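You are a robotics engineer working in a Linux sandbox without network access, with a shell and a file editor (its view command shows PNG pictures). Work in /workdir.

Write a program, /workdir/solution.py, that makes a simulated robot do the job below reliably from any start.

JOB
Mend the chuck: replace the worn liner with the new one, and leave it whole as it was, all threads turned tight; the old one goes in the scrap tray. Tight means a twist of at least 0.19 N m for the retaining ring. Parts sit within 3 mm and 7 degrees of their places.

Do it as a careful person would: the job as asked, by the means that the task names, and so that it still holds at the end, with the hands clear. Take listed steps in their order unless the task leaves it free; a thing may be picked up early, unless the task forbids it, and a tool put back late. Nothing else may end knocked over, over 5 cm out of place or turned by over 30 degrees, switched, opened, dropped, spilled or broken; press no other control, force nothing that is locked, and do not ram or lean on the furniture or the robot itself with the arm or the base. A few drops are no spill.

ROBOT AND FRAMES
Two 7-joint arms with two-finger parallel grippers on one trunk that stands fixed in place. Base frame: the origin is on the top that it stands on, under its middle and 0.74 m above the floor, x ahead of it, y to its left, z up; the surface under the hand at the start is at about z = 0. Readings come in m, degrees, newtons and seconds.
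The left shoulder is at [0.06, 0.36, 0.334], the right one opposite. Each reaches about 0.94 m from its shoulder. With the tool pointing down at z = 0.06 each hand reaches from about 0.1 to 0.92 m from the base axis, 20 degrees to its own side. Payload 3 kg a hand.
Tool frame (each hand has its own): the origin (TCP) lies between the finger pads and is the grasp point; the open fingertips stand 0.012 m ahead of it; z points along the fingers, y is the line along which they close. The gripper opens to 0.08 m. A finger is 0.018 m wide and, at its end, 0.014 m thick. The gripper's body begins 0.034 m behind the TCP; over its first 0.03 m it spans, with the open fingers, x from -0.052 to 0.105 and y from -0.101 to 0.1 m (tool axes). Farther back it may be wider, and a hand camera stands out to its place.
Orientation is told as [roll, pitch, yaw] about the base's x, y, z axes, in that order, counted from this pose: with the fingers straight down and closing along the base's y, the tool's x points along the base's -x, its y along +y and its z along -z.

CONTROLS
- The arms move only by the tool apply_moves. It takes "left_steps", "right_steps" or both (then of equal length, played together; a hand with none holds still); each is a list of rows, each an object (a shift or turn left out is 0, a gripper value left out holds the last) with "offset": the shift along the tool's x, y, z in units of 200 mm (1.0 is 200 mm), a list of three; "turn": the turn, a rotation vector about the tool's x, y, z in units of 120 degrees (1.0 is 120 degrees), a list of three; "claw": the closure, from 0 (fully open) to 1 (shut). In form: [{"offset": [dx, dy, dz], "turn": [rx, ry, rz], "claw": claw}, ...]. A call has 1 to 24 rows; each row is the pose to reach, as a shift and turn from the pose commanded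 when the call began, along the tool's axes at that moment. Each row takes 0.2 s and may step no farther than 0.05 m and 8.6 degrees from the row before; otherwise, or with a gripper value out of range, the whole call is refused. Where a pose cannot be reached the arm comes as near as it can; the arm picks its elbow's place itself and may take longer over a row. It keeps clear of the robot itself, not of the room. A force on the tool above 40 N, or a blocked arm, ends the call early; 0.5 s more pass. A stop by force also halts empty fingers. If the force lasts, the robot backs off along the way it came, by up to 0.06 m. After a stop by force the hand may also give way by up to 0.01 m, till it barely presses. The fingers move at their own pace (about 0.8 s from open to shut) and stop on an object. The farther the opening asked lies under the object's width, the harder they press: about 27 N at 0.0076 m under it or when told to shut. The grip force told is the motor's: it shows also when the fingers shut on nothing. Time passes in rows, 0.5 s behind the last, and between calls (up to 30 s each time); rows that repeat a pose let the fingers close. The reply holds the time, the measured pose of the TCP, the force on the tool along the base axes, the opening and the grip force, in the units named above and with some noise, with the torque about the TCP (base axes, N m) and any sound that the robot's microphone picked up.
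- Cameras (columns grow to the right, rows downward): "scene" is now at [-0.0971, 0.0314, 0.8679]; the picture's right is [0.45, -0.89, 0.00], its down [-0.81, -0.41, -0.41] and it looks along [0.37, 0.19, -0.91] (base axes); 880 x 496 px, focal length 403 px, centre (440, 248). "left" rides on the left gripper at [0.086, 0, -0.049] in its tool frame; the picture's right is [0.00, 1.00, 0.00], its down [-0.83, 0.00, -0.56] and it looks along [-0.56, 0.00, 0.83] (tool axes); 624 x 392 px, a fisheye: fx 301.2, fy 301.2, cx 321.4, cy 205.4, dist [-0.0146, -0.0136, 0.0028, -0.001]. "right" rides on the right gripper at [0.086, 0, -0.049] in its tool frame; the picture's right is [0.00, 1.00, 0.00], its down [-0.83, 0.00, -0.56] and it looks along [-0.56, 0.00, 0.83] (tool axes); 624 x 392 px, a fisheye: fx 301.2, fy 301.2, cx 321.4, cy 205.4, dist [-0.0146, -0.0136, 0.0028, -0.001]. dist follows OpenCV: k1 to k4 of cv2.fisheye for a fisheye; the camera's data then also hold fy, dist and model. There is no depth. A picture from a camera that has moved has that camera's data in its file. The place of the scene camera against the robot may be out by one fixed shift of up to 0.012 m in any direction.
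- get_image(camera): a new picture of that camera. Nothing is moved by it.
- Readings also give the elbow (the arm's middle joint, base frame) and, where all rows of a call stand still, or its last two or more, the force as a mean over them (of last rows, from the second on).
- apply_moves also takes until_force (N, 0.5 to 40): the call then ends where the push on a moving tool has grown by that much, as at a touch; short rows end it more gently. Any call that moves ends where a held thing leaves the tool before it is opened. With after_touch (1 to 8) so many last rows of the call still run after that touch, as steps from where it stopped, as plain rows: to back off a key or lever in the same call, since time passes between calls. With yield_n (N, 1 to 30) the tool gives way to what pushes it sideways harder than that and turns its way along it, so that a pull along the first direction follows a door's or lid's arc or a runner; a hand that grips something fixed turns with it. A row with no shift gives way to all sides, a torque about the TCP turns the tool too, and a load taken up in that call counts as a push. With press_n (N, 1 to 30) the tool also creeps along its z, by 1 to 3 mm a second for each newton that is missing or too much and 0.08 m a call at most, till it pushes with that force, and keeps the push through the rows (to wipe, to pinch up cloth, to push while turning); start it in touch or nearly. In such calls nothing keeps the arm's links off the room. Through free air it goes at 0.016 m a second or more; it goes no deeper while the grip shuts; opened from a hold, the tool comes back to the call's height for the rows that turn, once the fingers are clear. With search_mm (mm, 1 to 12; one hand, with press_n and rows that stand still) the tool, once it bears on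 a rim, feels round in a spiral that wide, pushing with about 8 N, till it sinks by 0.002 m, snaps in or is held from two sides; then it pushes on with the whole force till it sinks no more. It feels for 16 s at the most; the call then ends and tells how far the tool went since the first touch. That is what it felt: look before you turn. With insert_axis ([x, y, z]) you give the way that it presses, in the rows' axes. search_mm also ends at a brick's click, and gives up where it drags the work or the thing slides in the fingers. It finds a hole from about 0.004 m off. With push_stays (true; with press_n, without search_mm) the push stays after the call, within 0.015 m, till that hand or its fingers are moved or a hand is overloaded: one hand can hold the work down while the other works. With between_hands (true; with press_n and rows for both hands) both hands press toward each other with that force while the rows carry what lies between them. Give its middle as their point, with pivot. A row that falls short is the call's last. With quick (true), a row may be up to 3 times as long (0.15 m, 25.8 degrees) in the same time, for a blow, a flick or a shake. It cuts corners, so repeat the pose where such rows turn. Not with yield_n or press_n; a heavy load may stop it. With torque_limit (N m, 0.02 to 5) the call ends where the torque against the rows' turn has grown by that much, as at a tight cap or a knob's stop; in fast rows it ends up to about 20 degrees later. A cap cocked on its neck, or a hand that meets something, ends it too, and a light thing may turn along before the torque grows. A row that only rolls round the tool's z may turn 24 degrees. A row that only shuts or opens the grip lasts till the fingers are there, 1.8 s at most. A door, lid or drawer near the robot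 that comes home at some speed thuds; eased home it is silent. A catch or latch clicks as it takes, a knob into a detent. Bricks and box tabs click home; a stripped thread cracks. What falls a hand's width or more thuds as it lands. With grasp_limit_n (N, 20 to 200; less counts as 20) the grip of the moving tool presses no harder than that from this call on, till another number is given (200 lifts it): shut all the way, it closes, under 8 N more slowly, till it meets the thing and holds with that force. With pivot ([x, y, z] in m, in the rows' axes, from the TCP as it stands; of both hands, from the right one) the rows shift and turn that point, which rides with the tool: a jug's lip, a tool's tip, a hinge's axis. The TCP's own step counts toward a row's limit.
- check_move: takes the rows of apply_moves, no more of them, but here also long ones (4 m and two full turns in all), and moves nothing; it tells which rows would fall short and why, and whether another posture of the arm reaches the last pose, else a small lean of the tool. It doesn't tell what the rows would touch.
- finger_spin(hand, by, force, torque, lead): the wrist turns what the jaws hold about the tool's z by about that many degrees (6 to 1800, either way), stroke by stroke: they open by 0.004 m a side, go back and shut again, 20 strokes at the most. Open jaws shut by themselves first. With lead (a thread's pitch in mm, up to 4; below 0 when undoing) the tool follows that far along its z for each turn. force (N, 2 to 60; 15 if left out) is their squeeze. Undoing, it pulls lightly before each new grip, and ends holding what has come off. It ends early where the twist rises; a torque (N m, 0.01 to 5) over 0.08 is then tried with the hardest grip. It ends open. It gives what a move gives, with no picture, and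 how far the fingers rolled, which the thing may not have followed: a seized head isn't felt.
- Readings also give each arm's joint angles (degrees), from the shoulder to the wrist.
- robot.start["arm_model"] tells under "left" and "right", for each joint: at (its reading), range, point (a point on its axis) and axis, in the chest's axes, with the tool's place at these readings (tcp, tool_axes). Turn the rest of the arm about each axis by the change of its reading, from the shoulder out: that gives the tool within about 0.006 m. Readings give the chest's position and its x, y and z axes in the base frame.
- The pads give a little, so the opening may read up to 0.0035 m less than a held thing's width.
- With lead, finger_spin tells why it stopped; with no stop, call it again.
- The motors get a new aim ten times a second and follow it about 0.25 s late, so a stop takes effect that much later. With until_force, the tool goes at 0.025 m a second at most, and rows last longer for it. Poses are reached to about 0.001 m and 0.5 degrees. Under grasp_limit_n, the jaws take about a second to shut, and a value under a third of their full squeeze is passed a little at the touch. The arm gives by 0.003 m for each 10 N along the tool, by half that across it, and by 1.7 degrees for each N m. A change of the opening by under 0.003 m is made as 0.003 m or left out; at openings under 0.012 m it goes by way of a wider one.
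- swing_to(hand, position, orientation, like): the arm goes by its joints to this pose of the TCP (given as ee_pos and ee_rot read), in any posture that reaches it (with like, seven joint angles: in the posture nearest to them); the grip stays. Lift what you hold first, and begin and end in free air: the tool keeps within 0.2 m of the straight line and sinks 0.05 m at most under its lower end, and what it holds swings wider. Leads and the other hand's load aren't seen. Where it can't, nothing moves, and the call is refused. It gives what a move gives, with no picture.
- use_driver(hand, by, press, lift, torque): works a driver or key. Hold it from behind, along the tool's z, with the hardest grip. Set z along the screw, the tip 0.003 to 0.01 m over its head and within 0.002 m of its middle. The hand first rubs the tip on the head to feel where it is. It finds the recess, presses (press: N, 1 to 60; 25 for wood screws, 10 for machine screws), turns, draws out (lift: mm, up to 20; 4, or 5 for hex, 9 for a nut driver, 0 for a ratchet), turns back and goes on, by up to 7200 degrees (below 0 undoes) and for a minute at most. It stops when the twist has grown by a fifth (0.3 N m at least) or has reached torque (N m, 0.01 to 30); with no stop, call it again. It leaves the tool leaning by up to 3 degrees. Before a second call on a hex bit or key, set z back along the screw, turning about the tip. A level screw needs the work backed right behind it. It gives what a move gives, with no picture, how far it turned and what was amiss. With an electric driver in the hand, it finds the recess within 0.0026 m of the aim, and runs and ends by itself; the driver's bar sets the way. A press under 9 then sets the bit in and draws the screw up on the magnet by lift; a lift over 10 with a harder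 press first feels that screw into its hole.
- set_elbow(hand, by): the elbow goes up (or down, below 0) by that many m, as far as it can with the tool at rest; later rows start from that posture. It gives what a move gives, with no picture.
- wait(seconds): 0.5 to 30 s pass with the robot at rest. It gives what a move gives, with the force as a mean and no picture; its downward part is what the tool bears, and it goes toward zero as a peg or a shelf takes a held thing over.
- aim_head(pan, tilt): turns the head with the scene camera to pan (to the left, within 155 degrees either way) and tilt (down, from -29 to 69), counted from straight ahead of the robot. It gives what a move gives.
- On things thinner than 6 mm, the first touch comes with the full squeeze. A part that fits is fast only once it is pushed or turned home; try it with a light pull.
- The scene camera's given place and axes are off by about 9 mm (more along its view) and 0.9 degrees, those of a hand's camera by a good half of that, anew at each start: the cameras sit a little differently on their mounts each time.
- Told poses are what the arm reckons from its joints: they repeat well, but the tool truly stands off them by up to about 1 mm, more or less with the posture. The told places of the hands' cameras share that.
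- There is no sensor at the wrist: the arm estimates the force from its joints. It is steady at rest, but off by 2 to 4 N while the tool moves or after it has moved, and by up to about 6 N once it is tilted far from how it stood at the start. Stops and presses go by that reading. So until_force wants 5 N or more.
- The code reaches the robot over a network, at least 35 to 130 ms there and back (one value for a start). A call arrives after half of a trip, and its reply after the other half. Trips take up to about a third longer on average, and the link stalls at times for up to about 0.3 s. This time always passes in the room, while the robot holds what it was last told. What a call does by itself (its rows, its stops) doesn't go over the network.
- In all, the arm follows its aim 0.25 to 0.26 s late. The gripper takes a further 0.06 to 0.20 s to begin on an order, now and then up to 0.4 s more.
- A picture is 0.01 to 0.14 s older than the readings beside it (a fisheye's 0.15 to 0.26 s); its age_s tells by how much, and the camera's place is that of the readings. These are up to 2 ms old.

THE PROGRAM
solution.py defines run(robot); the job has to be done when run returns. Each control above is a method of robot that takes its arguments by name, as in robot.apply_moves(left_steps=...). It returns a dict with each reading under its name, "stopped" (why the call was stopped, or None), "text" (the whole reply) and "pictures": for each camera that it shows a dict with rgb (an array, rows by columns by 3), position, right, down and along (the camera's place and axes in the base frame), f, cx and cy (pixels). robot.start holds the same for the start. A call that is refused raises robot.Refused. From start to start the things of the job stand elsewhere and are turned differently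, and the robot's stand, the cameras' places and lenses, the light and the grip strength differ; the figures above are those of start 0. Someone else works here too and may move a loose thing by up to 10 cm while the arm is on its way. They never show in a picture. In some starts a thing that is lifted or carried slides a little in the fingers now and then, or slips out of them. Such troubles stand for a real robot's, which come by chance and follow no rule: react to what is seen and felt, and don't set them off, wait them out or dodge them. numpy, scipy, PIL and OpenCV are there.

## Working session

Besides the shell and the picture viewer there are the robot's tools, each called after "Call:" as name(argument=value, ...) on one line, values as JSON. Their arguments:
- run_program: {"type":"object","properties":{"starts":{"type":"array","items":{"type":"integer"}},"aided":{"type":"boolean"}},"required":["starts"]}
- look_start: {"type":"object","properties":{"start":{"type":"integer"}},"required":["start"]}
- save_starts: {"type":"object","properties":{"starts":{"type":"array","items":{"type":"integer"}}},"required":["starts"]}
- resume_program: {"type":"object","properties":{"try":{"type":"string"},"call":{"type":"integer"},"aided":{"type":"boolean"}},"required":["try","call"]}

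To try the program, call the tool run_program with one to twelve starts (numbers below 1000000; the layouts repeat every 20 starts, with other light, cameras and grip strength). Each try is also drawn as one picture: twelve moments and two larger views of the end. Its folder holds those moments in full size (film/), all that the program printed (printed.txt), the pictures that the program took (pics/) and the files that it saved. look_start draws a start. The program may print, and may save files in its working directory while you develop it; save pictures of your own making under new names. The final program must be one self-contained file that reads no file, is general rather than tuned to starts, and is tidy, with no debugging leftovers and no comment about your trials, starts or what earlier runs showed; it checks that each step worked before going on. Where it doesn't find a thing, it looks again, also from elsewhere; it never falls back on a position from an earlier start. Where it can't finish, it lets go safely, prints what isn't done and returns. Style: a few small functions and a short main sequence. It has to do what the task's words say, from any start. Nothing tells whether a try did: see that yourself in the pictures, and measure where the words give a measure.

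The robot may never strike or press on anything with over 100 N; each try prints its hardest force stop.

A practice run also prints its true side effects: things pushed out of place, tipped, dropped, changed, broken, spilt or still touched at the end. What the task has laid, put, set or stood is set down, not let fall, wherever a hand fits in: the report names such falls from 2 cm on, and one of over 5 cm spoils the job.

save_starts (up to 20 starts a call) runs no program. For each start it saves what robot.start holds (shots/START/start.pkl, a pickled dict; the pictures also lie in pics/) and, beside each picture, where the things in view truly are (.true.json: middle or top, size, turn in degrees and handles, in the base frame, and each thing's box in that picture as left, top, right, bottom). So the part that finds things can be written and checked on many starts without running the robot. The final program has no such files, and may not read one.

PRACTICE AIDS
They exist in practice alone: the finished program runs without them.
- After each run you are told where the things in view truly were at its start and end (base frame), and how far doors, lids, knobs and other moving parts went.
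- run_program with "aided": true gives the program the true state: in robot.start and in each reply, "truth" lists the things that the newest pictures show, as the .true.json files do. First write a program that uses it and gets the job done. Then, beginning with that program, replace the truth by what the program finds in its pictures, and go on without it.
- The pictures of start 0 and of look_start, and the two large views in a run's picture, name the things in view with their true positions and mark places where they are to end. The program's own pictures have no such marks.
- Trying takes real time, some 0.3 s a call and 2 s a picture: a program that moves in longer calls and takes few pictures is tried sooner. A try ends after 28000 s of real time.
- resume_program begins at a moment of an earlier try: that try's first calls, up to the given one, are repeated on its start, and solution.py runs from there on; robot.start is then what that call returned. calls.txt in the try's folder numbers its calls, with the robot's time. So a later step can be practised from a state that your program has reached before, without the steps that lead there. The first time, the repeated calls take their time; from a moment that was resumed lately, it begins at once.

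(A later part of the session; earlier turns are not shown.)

```bash
cd /workdir
cat > dev/motion.py <<'EOF'
import numpy as np
import cv2
from scipy.optimize import least_squares
from scipy.spatial.transform import Rotation

DOWN = np.diag([-1.0, 1.0, -1.0])
UP = np.array([0.0, 0.0, 1.0])
TRAVEL = 0.12


class Trouble(Exception):
    """A step did not work out."""


def turn(axes, degrees):
    return Rotation.from_euler(axes, degrees, degrees=True).as_matrix()


def tool(yaw, tilt=0.0):
    return turn("z", yaw) @ DOWN @ turn("y", tilt)


def at(point, z):
    return np.array([point[0], point[1], z])


class Hand:
    def __init__(self, robot, side):
        self.robot, self.side = robot, side
        self.sign = 1 if side == "right" else -1
        self.shoulder = np.array(robot.start["arm_model"][side]["point"][0][:2])
        self.read(robot.start)
        self.aim = self.p, self.R

    def read(self, reply):
        self.reply = reply
        self.p = np.array(reply[self.side + "_ee_pos"])
        self.R = turn("xyz", reply[self.side + "_ee_rot"]) @ DOWN
        self.opening = reply[self.side + "_opening"]
        return reply["stopped"]

    def send(self, rows, **options):
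        stopped = self.read(self.robot.apply_moves(**{self.side + "_steps": rows}, **options))
        if stopped or "press_n" in options:
            self.aim = self.p, self.R
        return stopped

    def easy_yaw(self, p):
        x, y = p[:2] - self.shoulder
        return np.degrees(np.arctan2(y, x)) + 45 * self.sign

    def yaw(self, p, R):
        easy = self.easy_yaw(p)
        return easy + (np.degrees(np.arctan2(-R[0, 1], R[1, 1])) - easy + 180) % 360 - 180

    def line(self, start, goal, step, degrees=8.0):
        yaw0, yaw1 = self.yaw(*start), self.yaw(*goal)
        lean = turn("z", -yaw0) @ start[1]
        change = Rotation.from_matrix(lean.T @ turn("z", -yaw1) @ goal[1]).as_rotvec()
        angle = abs(yaw1 - yaw0) + np.degrees(np.linalg.norm(change))
        count = int(max(np.linalg.norm(goal[0] - start[0]) / step, angle / degrees)) + 1
        return [(start[0] + (goal[0] - start[0]) * t,
                 turn("z", yaw0 + (yaw1 - yaw0) * t) @ lean @ Rotation.from_rotvec(change * t).as_matrix())
                for t in np.arange(1, count + 1) / count]

    def rows(self, poses):
        p0, R0 = self.aim
        return [{"offset": list(R0.T @ (p - p0) / 0.2),
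                 "turn": list(Rotation.from_matrix(R0.T @ R).as_rotvec(degrees=True) / 120)} for p, R in poses]

    def move(self, p, R=None, step=0.03, **options):
        poses = self.line(self.aim, (p, self.aim[1] if R is None else R), step)
        for k in range(0, len(poses), 20):
            rows = self.rows(poses[k:k + 20])
            self.aim = poses[k:k + 20][-1]
            stopped = self.send(rows, **options)
            if stopped:
                return stopped

    def route(self, p, R):
        top = max(self.aim[0][2], p[2], TRAVEL)
        return [(at(self.aim[0], top), self.aim[1]), (at(p, top), R), (p, R)]

    def reaches(self, p, R):
        stops = [self.aim] + self.route(p, R)
        poses = [pose for a, b in zip(stops, stops[1:]) for pose in self.line(a, b, 0.15, 45)]
        reply = self.robot.check_move(**{self.side + "_steps": self.rows(poses)})
        self.why = reply["text"]
        return self.side + " hand would fall short" not in reply

    def travel(self, p, R, **options):
        for stop, facing in self.route(p, R):
            if np.linalg.norm(stop - self.aim[0]) + np.abs(facing - self.aim[1]).sum() > 0.002:
                stopped = self.move(stop, facing, **options)
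                if stopped:
                    return stopped

    def grip(self, width):
        self.send([{"claw": 1 - width / 0.08}])

    def park(self):
        self.move(at(self.p, 0.5))
        self.move(np.array([0.48, -self.sign * max(0.32, -self.sign * self.p[1]), 0.52]), tool(0))
EOF
cat > dev/e11.py <<'EOF'
def truth(r, name):
    return [x for x in r['truth'] if x['name'] == name][0]
def run(robot):
    right, left = Hand(robot, 'right'), Hand(robot, 'left')
    n = truth(robot.start, 'new liner'); c = truth(robot.start, 'retaining ring')['centre']; t = [x for x in robot.start['truth'] if x['name'] == 'scrap tray'][0]
    t = t.get('centre') or t['top']
    left.park(); right.park()
    print('elbows', left.reply['left_elbow'], right.reply['right_elbow'], left.p, right.p)
    robot.get_image(camera='scene')
    for h in (right, left):
        for name, p in (('liner', at(n['centre'], 0.029)), ('tray', at(t, 0.033)), ('chuck', at(c, 0.08))):
            if h is left and name != 'liner': continue
            print(h.side, name, np.round(p[:2], 3), 'r %.3f' % np.linalg.norm(p[:2] - h.shoulder))
            for tilt in ((0, 15, -15, 30) if name == 'liner' else (0,)):
                res = [h.reaches(p, tool(h.easy_yaw(p) + h.sign * rel, tilt)) for rel in range(-135, 136, 45)]
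                print('    tilt', tilt, ''.join('#' if x else '.' for x in res), '' if all(res) else h.why[:150])
                if tilt == 0 and all(res): break
EOF
cat dev/motion.py dev/e11.py > solution.py
```

```text
(no output)
```

Call:
run_program(starts=[1,3,5,7,8,17,19], aided=true)

```text
start 1: the program ran to its end; ended at 18 s after 75 calls; force stops 0; side effects: none; picture: runs/017_start1/film.png
truly, at the start (base frame, m): new liner middle [0.231, -0.244, 0.013], turned 7.0 degrees; retaining ring middle [0.18, -0.04, 0.077], turned -90.0 degrees; worn liner middle [0.18, -0.04, 0.073], turned -90.0 degrees; scrap tray top [0.177, 0.135, 0.004], turned -61.0 degrees; serviced bin middle [0.482, -0.58, 0.038], turned -92.0 degrees; leaflet middle [0.448, 0.053, 0.133], turned -91.0 degrees
truly, at the end (base frame, m): new liner middle [0.231, -0.244, 0.013], turned 7.0 degrees; retaining ring middle [0.18, -0.04, 0.077], turned -90.0 degrees; worn liner middle [0.18, -0.04, 0.073], turned -90.0 degrees; scrap tray top [0.177, 0.135, 0.004], turned -61.0 degrees
elbows [0.007, 0.3679, 0.6559] [0.007, -0.358, 0.656] [0.4798 0.3204 0.5198] [ 0.4805 -0.3299  0.5196]
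right liner [ 0.231 -0.244] r 0.207
    tilt 0 ....... right hand would fall short: row 7, 8, 9, 10 (row 7: the arm would meet the robot's body; short by 0.115 m and 1.0 degrees; another posture of the arm
    tilt 15 ..#.... right hand would fall short: row 8, 9, 10, 11 (row 8: the arm would meet the robot's body; short by 0.118 m and 2.0 degrees; no clear posture reaches 
    tilt -15 ....... right hand would fall short: row 8, 9, 10, 11 (row 8: the arm would meet the robot's body; short by 0.054 m and 0.0 degrees; another posture of the ar
    tilt 30 .###... right hand would fall short: row 8, 9, 10, 11 (row 8: the arm would meet the robot's body; short by 0.118 m and 2.0 degrees; no clear posture reaches 
right tray [0.177 0.135] r 0.509
    tilt 0 #####.. right hand would fall short: row 6, 7, 8, 9, 10, 11 (row 6: the arm would meet the robot's body; short by 0.014 m and 48.0 degrees; another posture of
right chuck [ 0.18 -0.04] r 0.342
    tilt 0 #####.. right hand would fall short: row 6, 7, 8, 9, 10 (row 6: the arm would meet the robot's body; short by 0.007 m and 30.0 degrees; another posture of the
left liner [ 0.231 -0.244] r 0.628
    tilt 0 ....... left hand would fall short: row 6, 7, 8, 9, 10, 11 (row 6: the arm would meet the robot's body; short by 0.019 m and 59.0 degrees; another posture of 
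    tilt 15 ....... left hand would fall short: row 6, 7, 8, 9, 10, 11 (row 6: the arm would meet the robot's body; short by 0.018 m and 57.0 degrees; another posture of 
    tilt -15 ..#.... left hand would fall short: row 6, 7, 8, 9, 10, 11 (row 6: the arm would meet the other arm; short by 0.017 m and 54.0 degrees; no clear posture reach
    tilt 30 ....... left hand would fall short: row 6, 7, 8, 9, 10, 11, 12 (row 6: the arm would meet the robot's body; short by 0.02 m and 75.0 degrees; another posture

start 3: the program ran to its end; ended at 17 s after 75 calls; force stops 0; side effects: none; picture: runs/017_start3/film.png
truly, at the start (base frame, m): new liner middle [0.184, -0.154, 0.013], turned -124.0 degrees; retaining ring middle [0.28, -0.09, 0.077], turned -90.0 degrees; worn liner middle [0.28, -0.09, 0.073], turned -90.0 degrees; scrap tray top [0.194, 0.07, 0.004], turned -95.0 degrees; leaflet middle [0.571, -0.133, 0.133], turned -85.0 degrees; serviced bin middle [0.582, -0.63, 0.038], turned -92.0 degrees
truly, at the end (base frame, m): new liner middle [0.184, -0.154, 0.013], turned -124.0 degrees; retaining ring middle [0.28, -0.09, 0.077], turned -90.0 degrees; worn liner middle [0.28, -0.09, 0.073], turned -90.0 degrees; scrap tray top [0.194, 0.07, 0.004], turned -95.0 degrees
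elbows [0.009, 0.3829, 0.656] [0.009, -0.3549, 0.657] [0.4794 0.3202 0.5199] [ 0.4804 -0.4007  0.5194]
right liner [ 0.184 -0.154] r 0.240
    tilt 0 ....... right hand would fall short: row 6, 7, 9, 10, 11 (row 6: the arm would meet the robot's body; short by 0.004 m and 22.0 degrees; another posture of th
    tilt 15 .###... right hand would fall short: row 6, 7, 8, 9, 10, 11 (row 6: the arm would meet the robot's body; short by 0.004 m and 22.0 degrees; another posture of
    tilt -15 ....... right hand would fall short: row 6, 7, 10, 11 (row 6: the arm would meet the robot's body; short by 0.004 m and 20.0 degrees; another posture of the a
    tilt 30 #####.. right hand would fall short: row 6, 7, 8, 9, 10, 11 (row 6: the arm would meet the robot's body; short by 0.004 m and 22.0 degrees; no clear posture r
right tray [0.194 0.07 ] r 0.450
    tilt 0 #####.. right hand would fall short: row 6, 7, 8, 9, 10, 11 (row 6: the arm would meet the robot's body; short by 0.012 m and 40.0 degrees; another posture of
right chuck [ 0.28 -0.09] r 0.348
    tilt 0 #####.. right hand would fall short: row 6, 7, 8, 9, 10 (row 6: the arm would meet the robot's body; short by 0.007 m and 36.0 degrees; another posture of the
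left liner [ 0.184 -0.154] r 0.529
    tilt 0 #####.. left hand would fall short: row 6, 7, 8, 9, 10, 11 (row 6: the arm would meet the robot's body; short by 0.015 m and 50.0 degrees; another posture of 
    tilt 15 #####.. left hand would fall short: row 6, 7, 8, 9, 10, 11, 12 (row 6: the arm would meet the robot's body; short by 0.017 m and 69.0 degrees; another posture
    tilt -15 #.###.. left hand would fall short: row 6, 7, 8, 9, 10, 11, 12 (row 6: the arm would meet the robot's body; short by 0.017 m and 69.0 degrees; another posture
    tilt 30 ##..... left hand would fall short: row 6, 7, 8, 9, 10, 11, 12 (row 6: the arm would meet the robot's body; short by 0.016 m and 67.0 degrees; another posture

start 5: the program ran to its end; ended at 16 s after 75 calls; force stops 0; side effects: none; picture: runs/017_start5/film.png
truly, at the start (base frame, m): new liner middle [0.326, -0.04, 0.013], turned 93.0 degrees; retaining ring middle [0.28, -0.14, 0.077], turned -90.0 degrees; worn liner middle [0.28, -0.14, 0.073], turned -90.0 degrees; scrap tray top [0.13, -0.102, 0.004], turned -103.0 degrees; leaflet middle [0.526, -0.238, 0.133], turned -109.0 degrees; serviced bin middle [0.582, -0.68, 0.038], turned -92.0 degrees
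truly, at the end (base frame, m): new liner middle [0.326, -0.04, 0.013], turned 93.0 degrees; retaining ring middle [0.28, -0.14, 0.077], turned -90.0 degrees; worn liner middle [0.28, -0.14, 0.073], turned -90.0 degrees; scrap tray top [0.13, -0.102, 0.004], turned -103.0 degrees
elbows [0.0099, 0.3851, 0.656] [0.0281, -0.35, 0.659] [0.4801 0.3201 0.5199] [ 0.4804 -0.4948  0.5198]
right liner [ 0.326 -0.04 ] r 0.416
    tilt 0 #####.. right hand would fall short: row 6, 7, 8, 9, 10, 11 (row 6: joint 2, 7 at its end (1 is at the shoulder); short by 0.004 m and 10.0 degrees; another p
    tilt 15 #####.. right hand would fall short: row 6, 7, 8, 9, 10, 11 (row 6: joint 2, 7 at its end (1 is at the shoulder); short by 0.006 m and 21.0 degrees; another p
    tilt -15 #####.. right hand would fall short: row 8, 9, 10, 11 (row 8: the arm would meet the robot's body; short by 0.068 m and 0.0 degrees; another posture of the ar
    tilt 30 #####.. right hand would fall short: row 6, 7, 8, 9, 10, 11 (row 6: the arm would meet the robot's body; short by 0.009 m and 38.0 degrees; another posture of
right tray [ 0.13  -0.102] r 0.267
    tilt 0 #####.. right hand would fall short: row 6, 7, 9, 10, 11 (row 6: the arm would meet the robot's body; short by 0.003 m and 11.0 degrees; another posture of th
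right chuck [ 0.28 -0.14] r 0.311
    tilt 0 ######. right hand would fall short: row 8, 9, 10 (row 8: the arm would meet the robot's body; short by 0.144 m and 0.0 degrees; another posture of the arm re
left liner [ 0.326 -0.04 ] r 0.480
    tilt 0 #####.. left hand would fall short: row 6, 7, 8, 9, 10, 11 (row 6: the arm would meet the robot's body; short by 0.008 m and 38.0 degrees; another posture of 
    tilt 15 #####.. left hand would fall short: row 6, 7, 8, 9, 10, 11 (row 6: the arm would meet the robot's body; short by 0.009 m and 46.0 degrees; another posture of 
    tilt -15 #####.. left hand would fall short: row 6, 7, 8, 9, 10, 11 (row 6: the arm would meet the robot's body; short by 0.004 m and 18.0 degrees; another posture of 
    tilt 30 #####.. left hand would fall short: row 6, 7, 8, 9, 10, 11 (row 6: the arm would meet the robot's body; short by 0.009 m and 46.0 degrees; another posture of

start 7: the program ran to its end; ended at 13 s after 75 calls; force stops 0; side effects: none; picture: runs/017_start7/film.png
truly, at the start (base frame, m): new liner middle [0.142, -0.226, 0.013], turned 89.0 degrees; retaining ring middle [0.23, -0.09, 0.077], turned -90.0 degrees; worn liner middle [0.23, -0.09, 0.073], turned -90.0 degrees; scrap tray top [0.255, 0.143, 0.004], turned -114.0 degrees; leaflet middle [0.456, -0.214, 0.133], turned -86.0 degrees; serviced bin middle [0.532, -0.63, 0.038], turned -92.0 degrees
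truly, at the end (base frame, m): new liner middle [0.142, -0.226, 0.013], turned 89.0 degrees; retaining ring middle [0.23, -0.09, 0.077], turned -90.0 degrees; worn liner middle [0.23, -0.09, 0.073], turned -90.0 degrees; scrap tray top [0.255, 0.143, 0.004], turned -114.0 degrees
elbows [0.01, 0.3881, 0.656] [0.0059, -0.3571, 0.6558] [0.4797 0.3205 0.5202] [ 0.48   -0.3906  0.5203]
right liner [ 0.142 -0.226] r 0.157
    tilt 0 ....... right hand would fall short: row 6, 7, 8, 9, 10, 11 (row 6: the arm would meet the robot's body; short by 0.003 m and 14.0 degrees; another posture of
    tilt 15 ....... right hand would fall short: row 6, 7, 8, 9, 10, 11 (row 6: the arm would meet the robot's body; short by 0.003 m and 14.0 degrees; no clear posture r
    tilt -15 ....... right hand would fall short: row 6, 7, 9, 10, 11 (row 6: the arm would meet the robot's body; short by 0.002 m and 11.0 degrees; another posture of th
    tilt 30 ....... right hand would fall short: row 6, 7, 8, 9, 10, 11 (row 6: the arm would meet the robot's body; short by 0.003 m and 15.0 degrees; no clear posture r
right tray [0.255 0.143] r 0.539
    tilt 0 #####.. right hand would fall short: row 6, 7, 8, 9, 10, 11 (row 6: the arm would meet the robot's body; short by 0.015 m and 50.0 degrees; another posture of
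right chuck [ 0.23 -0.09] r 0.319
    tilt 0 #####.. right hand would fall short: row 6, 7, 8, 9, 10 (row 6: the arm would meet the robot's body; short by 0.006 m and 31.0 degrees; another posture of the
left liner [ 0.142 -0.226] r 0.592
    tilt 0 ....... left hand would fall short: row 6, 7, 8, 9, 10, 11 (row 6: the arm would meet the robot's body; short by 0.019 m and 56.0 degrees; no clear posture re
    tilt 15 ....... left hand would fall short: row 6, 7, 8, 9, 10, 11, 12 (row 6: the arm would meet the robot's body; short by 0.021 m and 73.0 degrees; no clear postur
    tilt -15 ....... left hand would fall short: row 6, 7, 8, 9, 10, 11, 12 (row 6: the arm would meet the robot's body; short by 0.021 m and 74.0 degrees; no clear postur
    tilt 30 ....... left hand would fall short: row 6, 7, 8, 9, 10, 11, 12 (row 6: the arm would meet the robot's body; short by 0.02 m and 72.0 degrees; another posture

start 8: the program ran to its end; ended at 14 s after 75 calls; force stops 0; side effects: none; picture: runs/017_start8/film.png
truly, at the start (base frame, m): new liner middle [0.285, -0.236, 0.013], turned 76.0 degrees; retaining ring middle [0.33, -0.09, 0.077], turned -90.0 degrees; worn liner middle [0.33, -0.09, 0.073], turned -90.0 degrees; scrap tray top [0.222, 0.076, 0.004], turned -70.0 degrees; leaflet middle [0.584, -0.108, 0.133], turned -105.0 degrees; serviced bin middle [0.632, -0.63, 0.038], turned -92.0 degrees; scrap tray middle [0.222, 0.076, 0.014], turned -70.0 degrees
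truly, at the end (base frame, m): new liner middle [0.285, -0.236, 0.013], turned 76.0 degrees; retaining ring middle [0.33, -0.09, 0.077], turned -90.0 degrees; worn liner middle [0.33, -0.09, 0.073], turned -90.0 degrees; scrap tray top [0.222, 0.076, 0.004], turned -70.0 degrees
elbows [0.012, 0.3991, 0.655] [0.007, -0.3558, 0.656] [0.4801 0.3207 0.5206] [ 0.48   -0.3976  0.5196]
right liner [ 0.285 -0.236] r 0.257
    tilt 0 ....... right hand would fall short: row 7, 8, 9, 10 (row 7: the arm would meet the robot's body; short by 0.083 m and 0.0 degrees; another posture of the arm
    tilt 15 #####.. right hand would fall short: row 7, 8, 9, 10 (row 7: the arm would meet the robot's body; short by 0.111 m and 0.0 degrees; another posture of the arm
    tilt -15 #...##. right hand would fall short: row 7, 8, 9, 10 (row 7: the arm would meet the robot's body; short by 0.096 m and 0.0 degrees; another posture of the arm
    tilt 30 #####.. right hand would fall short: row 7, 8, 9, 10, 11 (row 7: the arm would meet the robot's body; short by 0.001 m and 9.0 degrees; another posture of the
right tray [0.222 0.076] r 0.465
    tilt 0 #####.. right hand would fall short: row 6, 7, 8, 9, 10, 11 (row 6: the arm would meet the robot's body; short by 0.012 m and 43.0 degrees; another posture of
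right chuck [ 0.33 -0.09] r 0.382
    tilt 0 ######. right hand would fall short: row 6, 7, 8, 9, 10 (row 6: joint 2, 7 at its end (1 is at the shoulder); short by 0.003 m and 9.0 degrees; another postur
left liner [ 0.285 -0.236] r 0.637
    tilt 0 ....... left hand would fall short: row 6, 7, 8, 9, 10, 11 (row 6: joint 7 at its end (1 is at the shoulder); short by 0.017 m and 51.0 degrees; another postu
    tilt 15 #...... left hand would fall short: row 6, 7, 8, 9, 10, 11 (row 6: the arm would meet the robot's body; short by 0.018 m and 57.0 degrees; another posture of 
    tilt -15 .####.. left hand would fall short: row 6, 7, 8, 9, 10, 11 (row 6: joint 7 at its end (1 is at the shoulder); short by 0.016 m and 52.0 degrees; another postu
    tilt 30 #...... left hand would fall short: row 7, 8, 9, 10, 11, 12 (row 7: the arm would meet the robot's body; short by 0.013 m and 51.0 degrees; another posture of

start 17: the program ran to its end; ended at 14 s after 75 calls; force stops 0; side effects: none; picture: runs/017_start17/film.png
truly, at the start (base frame, m): new liner middle [0.133, -0.25, 0.013], turned -10.0 degrees; retaining ring middle [0.23, 0.01, 0.077], turned -90.0 degrees; worn liner middle [0.23, 0.01, 0.073], turned -90.0 degrees; scrap tray top [0.221, 0.216, 0.004], turned -102.0 degrees; leaflet middle [0.479, -0.013, 0.133], turned -70.0 degrees; waiting bin middle [0.54, 0.56, 0.038], turned -87.0 degrees
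truly, at the end (base frame, m): new liner middle [0.133, -0.25, 0.013], turned -10.0 degrees; retaining ring middle [0.23, 0.01, 0.077], turned -90.0 degrees; worn liner middle [0.23, 0.01, 0.073], turned -90.0 degrees; scrap tray top [0.221, 0.216, 0.004], turned -102.0 degrees
elbows [0.007, 0.3679, 0.6559] [0.007, -0.3698, 0.6559] [0.4795 0.3201 0.5201] [ 0.4796 -0.3201  0.5203]
right liner [ 0.133 -0.25 ] r 0.132
    tilt 0 ....... right hand would fall short: row 6, 7, 8, 9, 10, 11 (row 6: the arm would meet the robot's body; short by 0.003 m and 13.0 degrees; no clear posture r
    tilt 15 ....... right hand would fall short: row 6, 7, 8, 9, 10, 11 (row 6: the arm would meet the robot's body; short by 0.003 m and 15.0 degrees; no clear posture r
    tilt -15 ....... right hand would fall short: row 6, 7, 9, 10, 11 (row 6: the arm would meet the robot's body; short by 0.002 m and 12.0 degrees; no clear posture reac
    tilt 30 ....... right hand would fall short: row 6, 7, 8, 9, 10, 11 (row 6: the arm would meet the robot's body; short by 0.003 m and 16.0 degrees; no clear posture r
right tray [0.221 0.216] r 0.598
    tilt 0 ....... right hand would fall short: row 6, 7, 8, 9, 10, 11 (row 6: the arm would meet the robot's body; short by 0.017 m and 57.0 degrees; another posture of
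right chuck [0.23 0.01] r 0.407
    tilt 0 #####.. right hand would fall short: row 6, 7, 8, 9, 10 (row 6: the arm would meet the robot's body; short by 0.009 m and 41.0 degrees; another posture of the
left liner [ 0.133 -0.25 ] r 0.614
    tilt 0 ....... left hand would fall short: row 6, 7, 8, 9, 10, 11 (row 6: the arm would meet the robot's body; short by 0.02 m and 58.0 degrees; no clear posture rea
    tilt 15 ....... left hand would fall short: row 6, 7, 8, 9, 10, 11, 12 (row 6: the arm would meet the robot's body; short by 0.022 m and 75.0 degrees; no clear postur
    tilt -15 ....... left hand would fall short: row 6, 7, 8, 9, 10, 11, 12 (row 6: the arm would meet the robot's body; short by 0.023 m and 76.0 degrees; no clear postur
    tilt 30 ....... left hand would fall short: row 6, 7, 8, 9, 10, 11, 12 (row 6: the arm would meet the robot's body; short by 0.022 m and 74.0 degrees; no clear postur

start 19: the program ran to its end; ended at 14 s after 75 calls; force stops 0; side effects: none; picture: runs/017_start19/film.png
truly, at the start (base frame, m): new liner middle [0.215, -0.297, 0.013], turned 53.0 degrees; retaining ring middle [0.28, -0.09, 0.077], turned -90.0 degrees; worn liner middle [0.28, -0.09, 0.073], turned -90.0 degrees; scrap tray top [0.155, 0.015, 0.004], turned -104.0 degrees; leaflet middle [0.521, -0.054, 0.133], turned -99.0 degrees; serviced bin middle [0.582, -0.63, 0.038], turned -92.0 degrees
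truly, at the end (base frame, m): new liner middle [0.215, -0.297, 0.013], turned 53.0 degrees; retaining ring middle [0.28, -0.09, 0.077], turned -90.0 degrees; worn liner middle [0.28, -0.09, 0.073], turned -90.0 degrees; scrap tray top [0.155, 0.015, 0.004], turned -104.0 degrees
elbows [0.011, 0.3961, 0.6549] [0.018, -0.3479, 0.658] [0.4795 0.3204 0.5203] [ 0.4796 -0.4601  0.5194]
right liner [ 0.215 -0.297] r 0.167
    tilt 0 ....... right hand would fall short: row 6, 7, 8, 9, 10 (row 6: the arm would meet the robot's body; short by 0.001 m and 6.0 degrees; another posture of the 
    tilt 15 ....... right hand would fall short: row 6, 7, 8, 9, 10 (row 6: the arm would meet the robot's body; short by 0.001 m and 7.0 degrees; no clear posture reache
    tilt -15 ....... right hand would fall short: row 7, 8, 9, 10 (row 7: the arm would meet the robot's body; short by 0.123 m and 2.0 degrees; another posture of the arm
    tilt 30 ..##... right hand would fall short: row 8, 9, 10, 11 (row 8: joint 2 at its end (1 is at the shoulder); short by 0.099 m and 0.0 degrees; no clear posture re
right tray [0.155 0.015] r 0.387
    tilt 0 #####.. right hand would fall short: row 6, 7, 8, 9, 10, 11 (row 6: the arm would meet the robot's body; short by 0.009 m and 29.0 degrees; another posture of
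right chuck [ 0.28 -0.09] r 0.348
    tilt 0 #####.. right hand would fall short: row 7, 8, 9, 10 (row 7: the arm would meet the robot's body; short by 0.012 m and 7.0 degrees; another posture of the arm
left liner [ 0.215 -0.297] r 0.675
    tilt 0 ....... left hand would fall short: row 6, 7, 8, 9, 10, 11 (row 6: the arm would meet the robot's body; short by 0.022 m and 61.0 degrees; no clear posture re
    tilt 15 ....... left hand would fall short: row 6, 7, 8, 9, 10, 11, 12 (row 6: the arm would meet the robot's body; short by 0.024 m and 81.0 degrees; no clear postur
    tilt -15 ....... left hand would fall short: row 6, 7, 8, 9, 10, 11, 12 (row 6: joint 7 at its end (1 is at the shoulder); short by 0.021 m and 70.0 degrees; no clear 
    tilt 30 ....... left hand would fall short: row 6, 7, 8, 9, 10, 11, 12 (row 6: the arm would meet the robot's body; short by 0.023 m and 78.0 degrees; no clear postur
```

```bash
cd /workdir && ls && cat dev/motion.py && cat dev/base.py && cat dev/e11.py && cat dev/ortho.py
```

```text
dev
pics
runs
shots
solution.py
start0
view
import numpy as np
import cv2
from scipy.optimize import least_squares
from scipy.spatial.transform import Rotation

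DOWN = np.diag([-1.0, 1.0, -1.0])
UP = np.array([0.0, 0.0, 1.0])
TRAVEL = 0.12


class Trouble(Exception):
    """A step did not work out."""


def turn(axes, degrees):
    return Rotation.from_euler(axes, degrees, degrees=True).as_matrix()


def tool(yaw, tilt=0.0):
    return turn("z", yaw) @ DOWN @ turn("y", tilt)


def at(point, z):
    return np.array([point[0], point[1], z])


class Hand:
    def __init__(self, robot, side):
        self.robot, self.side = robot, side
        self.sign = 1 if side == "right" else -1
        self.shoulder = np.array(robot.start["arm_model"][side]["point"][0][:2])
        self.read(robot.start)
        self.aim = self.p, self.R

    def read(self, reply):
        self.reply = reply
        self.p = np.array(reply[self.side + "_ee_pos"])
        self.R = turn("xyz", reply[self.side + "_ee_rot"]) @ DOWN
        self.opening = reply[self.side + "_opening"]
        return reply["stopped"]

    def send(self, rows, **options):
        stopped = self.read(self.robot.apply_moves(**{self.side + "_steps": rows}, **options))
        if stopped or "press_n" in options:
            self.aim = self.p, self.R
        return stopped

    def easy_yaw(self, p):
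        x, y = p[:2] - self.shoulder
        return np.degrees(np.arctan2(y, x)) + 45 * self.sign

    def yaw(self, p, R):
        easy = self.easy_yaw(p)
        return easy + (np.degrees(np.arctan2(-R[0, 1], R[1, 1])) - easy + 180) % 360 - 180

    def line(self, start, goal, step, degrees=8.0):
        yaw0, yaw1 = self.yaw(*start), self.yaw(*goal)
        lean = turn("z", -yaw0) @ start[1]
        change = Rotation.from_matrix(lean.T @ turn("z", -yaw1) @ goal[1]).as_rotvec()
        angle = abs(yaw1 - yaw0) + np.degrees(np.linalg.norm(change))
        count = int(max(np.linalg.norm(goal[0] - start[0]) / step, angle / degrees)) + 1
        return [(start[0] + (goal[0] - start[0]) * t,
                 turn("z", yaw0 + (yaw1 - yaw0) * t) @ lean @ Rotation.from_rotvec(change * t).as_matrix())
                for t in np.arange(1, count + 1) / count]

    def rows(self, poses):
        p0, R0 = self.aim
        return [{"offset": list(R0.T @ (p - p0) / 0.2),
                 "turn": list(Rotation.from_matrix(R0.T @ R).as_rotvec(degrees=True) / 120)} for p, R in poses]

    def move(self, p, R=None, step=0.03, **options):
        poses = self.line(self.aim, (p, self.aim[1] if R is None else R), step)
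        for k in range(0, len(poses), 20):
            rows = self.rows(poses[k:k + 20])
            self.aim = poses[k:k + 20][-1]
            stopped = self.send(rows, **options)
            if stopped:
                return stopped

    def route(self, p, R):
        top = max(self.aim[0][2], p[2], TRAVEL)
        return [(at(self.aim[0], top), self.aim[1]), (at(p, top), R), (p, R)]

    def reaches(self, p, R):
        stops = [self.aim] + self.route(p, R)
        poses = [pose for a, b in zip(stops, stops[1:]) for pose in self.line(a, b, 0.15, 45)]
        reply = self.robot.check_move(**{self.side + "_steps": self.rows(poses)})
        self.why = reply["text"]
        return self.side + " hand would fall short" not in reply

    def travel(self, p, R, **options):
        for stop, facing in self.route(p, R):
            if np.linalg.norm(stop - self.aim[0]) + np.abs(facing - self.aim[1]).sum() > 0.002:
                stopped = self.move(stop, facing, **options)
                if stopped:
                    return stopped

    def grip(self, width):
        self.send([{"claw": 1 - width / 0.08}])

    def park(self):
        self.move(at(self.p, 0.5))
        self.move(np.array([0.48, -self.sign * max(0.32, -self.sign * self.p[1]), 0.52]), tool(0))
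import numpy as np, cv2, pickle, time
from scipy.spatial.transform import Rotation as Rot
DOWN = np.diag([-1.0, 1.0, -1.0])
def rot_of(rpy): return Rot.from_euler('xyz', rpy, degrees=True).as_matrix() @ DOWN
def down(yaw): return rot_of([0, 0, yaw])
class Arm:
    def __init__(s, robot, side):
        s.robot, s.side = robot, side
        s.take(robot.start); s.sync()
    def sync(s): s.cp, s.cR = s.p.copy(), s.R.copy()
    def take(s, r):
        s.r = r
        s.p = np.array(r[s.side + '_ee_pos']); s.rpy = r[s.side + '_ee_rot']; s.R = rot_of(s.rpy)
        return r
    def rows(s, p, R, claw=None, step=0.04, ang=8):
        d = s.cR.T @ (np.array(p) - s.cp); w = Rot.from_matrix(s.cR.T @ R).as_rotvec(degrees=True)
        n = max(1, int(np.ceil(max(np.linalg.norm(d) / step, np.linalg.norm(w) / ang))))
        rows = [dict(offset=list(d * k / n / 0.2), turn=list(w * k / n / 120)) for k in range(1, n + 1)]
        if claw is not None:
            for r in rows: r['claw'] = claw
        return rows
    def go(s, p, R, claw=None, step=0.04, ang=8, **kw):
        while True:
            rows = s.rows(p, R, claw, step, ang)
            r = s.take(s.robot.apply_moves(**{s.side + '_steps': rows[:24]}, **kw))
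            last = rows[:24][-1]
            s.cp = s.cp + s.cR @ np.array(last['offset']) * 0.2
            s.cR = s.cR @ Rot.from_rotvec(np.array(last['turn']) * 120, degrees=True).as_matrix()
            if r['stopped']: s.sync()
            if len(rows) <= 24 or r['stopped']: return r
    def grip(s, claw, **kw):
        return s.take(s.robot.apply_moves(**{s.side + '_steps': [dict(claw=claw)]}, **kw))
    def spin(s, **kw):
        r = s.take(s.robot.finger_spin(hand=s.side, **kw)); s.sync(); s.show('spin %s' % kw); s.extra(); return r
    def extra(s):
        for l in s.r['text'].split('\n'):
            if not l.startswith(('left_', 'right_', 'chest', 'head', 't:')): print('     >', l)
    def show(s, tag=''):
        r = s.r; h = s.side
        print(tag, 't', r['t'], r[h+'_ee_pos'], r[h+'_ee_rot'], 'err', np.round((s.p-s.cp)*1000,1), 'F', r[h+'_ft_force'], 'T', r[h+'_torque'], 'op', r[h+'_opening'], r[h+'_grip_force'], 'q7', r[h+'_joint angles'][6], 'STOP' if r['stopped'] else '', (r['stopped'] or '')[:70])
    def snap(s, name=None, cam=None):
        r = s.robot.get_image(camera=cam or s.side)
        if name: pickle.dump((r, s.r), open(name + '.pkl', 'wb'))
        return r
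def truth(r, name):
    for x in r['truth']:
        if x['name'] == name: return x
def tell(r, *names):
    for n in names:
        x = truth(r, n)
        print('     truth', n, x and (x['centre'], x['yaw'], x['tilt'], x['foot_top_z']))
def turn(a, deg, dz, step=20, hold=0, **kw):
    n = int(np.ceil(abs(deg) / step))
    rows = [dict(offset=[0, 0, dz * k / n / 0.2], turn=[0, 0, deg * k / n / 120]) for k in range(1, n + 1)]
    rows += [rows[-1]] * hold
    r = a.take(a.robot.apply_moves(**{a.side + '_steps': rows}, **kw))
    a.cp = a.cp + a.cR @ np.array([0, 0, dz]); a.cR = a.cR @ Rot.from_euler('z', deg, degrees=True).as_matrix()
    if r['stopped']: a.sync()
    return r
def truth(r, name):
    return [x for x in r['truth'] if x['name'] == name][0]
def run(robot):
    right, left = Hand(robot, 'right'), Hand(robot, 'left')
    n = truth(robot.start, 'new liner'); c = truth(robot.start, 'retaining ring')['centre']; t = [x for x in robot.start['truth'] if x['name'] == 'scrap tray'][0]
    t = t.get('centre') or t['top']
    left.park(); right.park()
    print('elbows', left.reply['left_elbow'], right.reply['right_elbow'], left.p, right.p)
    robot.get_image(camera='scene')
    for h in (right, left):
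        for name, p in (('liner', at(n['centre'], 0.029)), ('tray', at(t, 0.033)), ('chuck', at(c, 0.08))):
            if h is left and name != 'liner': continue
            print(h.side, name, np.round(p[:2], 3), 'r %.3f' % np.linalg.norm(p[:2] - h.shoulder))
            for tilt in ((0, 15, -15, 30) if name == 'liner' else (0,)):
                res = [h.reaches(p, tool(h.easy_yaw(p) + h.sign * rel, tilt)) for rel in range(-135, 136, 45)]
                print('    tilt', tilt, ''.join('#' if x else '.' for x in res), '' if all(res) else h.why[:150])
                if tilt == 0 and all(res): break
import pickle,cv2,numpy as np
def project(pic,X):
    d=np.asarray(X)-pic['position']; x,y,z=d@pic['right'],d@pic['down'],d@pic['along']
    if 'dist' not in pic: return np.stack([pic['cx']+pic['f']*x/z,pic['cy']+pic['f']*y/z],-1)
    r=np.hypot(x,y)+1e-12; t=np.arctan2(r,z); k=pic['dist']
    td=t*(1+k[0]*t**2+k[1]*t**4+k[2]*t**6+k[3]*t**8)
    return np.stack([pic['cx']+pic['f']*td*x/r,pic['cy']+pic['fy']*td*y/r],-1)
if __name__=='__main__':
    ims=[]
    for n in (0,180,90):
        r,s=pickle.load(open(f'runs/010_start0/g{n}.pkl','rb')); pic=r['pictures']['right']
        u=np.arange(-130,130,.5)/1000; v=np.arange(-220,30,.5)/1000
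        U,V=np.meshgrid(u,v); X=np.stack([0.38+U,0.2+0*U,0.22-V],-1)
        px=project(pic,X).astype(np.float32)
        im=cv2.remap(pic['rgb'][:,:,::-1],px[...,0],px[...,1],cv2.INTER_CUBIC)
        for k in range(-120,130,20):
            cv2.line(im,((k+130)*2,0),((k+130)*2,500),(0,0,255) if k==0 else (0,160,0),1); cv2.putText(im,str(k),((k+130)*2-8,495),0,.33,(0,255,255))
        for k in range(-220,30,20):
            cv2.line(im,(0,(k+220)*2),(520,(k+220)*2),(0,0,255) if k==0 else (0,160,0),1); cv2.putText(im,str(k),(0,(k+220)*2-2),0,.33,(0,255,255))
        ims.append(im)
    cv2.imwrite('view/a.png',np.hstack(ims))
```

```bash
cd /workdir && ls runs && ls shots/7 shots/7/pics && cat shots/7/pics/000_scene.true.json && cat shots/7/pics/000_scene.json
```

```text
002_start0
003_start0
004_start0
005_start0
006_start0
007_start0
008_start0
009_start10
010_start0
011_start0
012_start0
013_start0
014_start0
015_start0
016_start0
017_start1
017_start17
017_start19
017_start3
017_start5
017_start7
017_start8
shots/7:
pics
start.pkl

shots/7/pics:
000_left.json
000_left.png
000_left.true.json
000_right.json
000_right.png
000_right.true.json
000_scene.json
000_scene.png
000_scene.true.json
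{"time_s": 0.0, "things": [{"name": "new liner", "centre": [0.142, -0.226, 0.013], "size": [0.034, 0.039, 0.026], "yaw": 89.0, "tilt": 0, "foot_top_z": [0.0, 0.026], "box": [512, 270, 527, 286]}, {"name": "retaining ring", "centre": [0.23, -0.09, 0.077], "size": [0.056, 0.056, 0.029], "yaw": -90.0, "tilt": 0, "foot_top_z": [0.062, 0.091], "box": [458, 228, 480, 252]}, {"name": "worn liner", "centre": [0.23, -0.09, 0.073], "size": [0.034, 0.039, 0.026], "yaw": -90.0, "tilt": 0, "foot_top_z": [0.06, 0.086], "box": [464, 233, 475, 241]}, {"name": "scrap tray", "top": [0.255, 0.143, 0.004], "size": [0.124, 0.094], "yaw": -114.0}, {"name": "leaflet", "centre": [0.456, -0.214, 0.133], "size": [0.42, 0.193, 0.265], "yaw": -86.0, "tilt": 0, "foot_top_z": [0.0, 0.265], "box": [431, 92, 607, 213]}, {"name": "serviced bin", "centre": [0.532, -0.63, 0.038], "size": [0.15, 0.105, 0.075], "yaw": -92.0, "tilt": 0, "foot_top_z": [0.0, 0.075], "box": [607, 127, 676, 171]}]}{"position": [-0.0956, -0.0013, 0.8638], "right": [-0.0211, -0.9998, 0.0], "down": [-0.9335, 0.0197, -0.358], "along": [0.3579, -0.0075, -0.9337], "f": 331.4, "cx": 440.0, "cy": 248.0, "age_s": 0.036}
```

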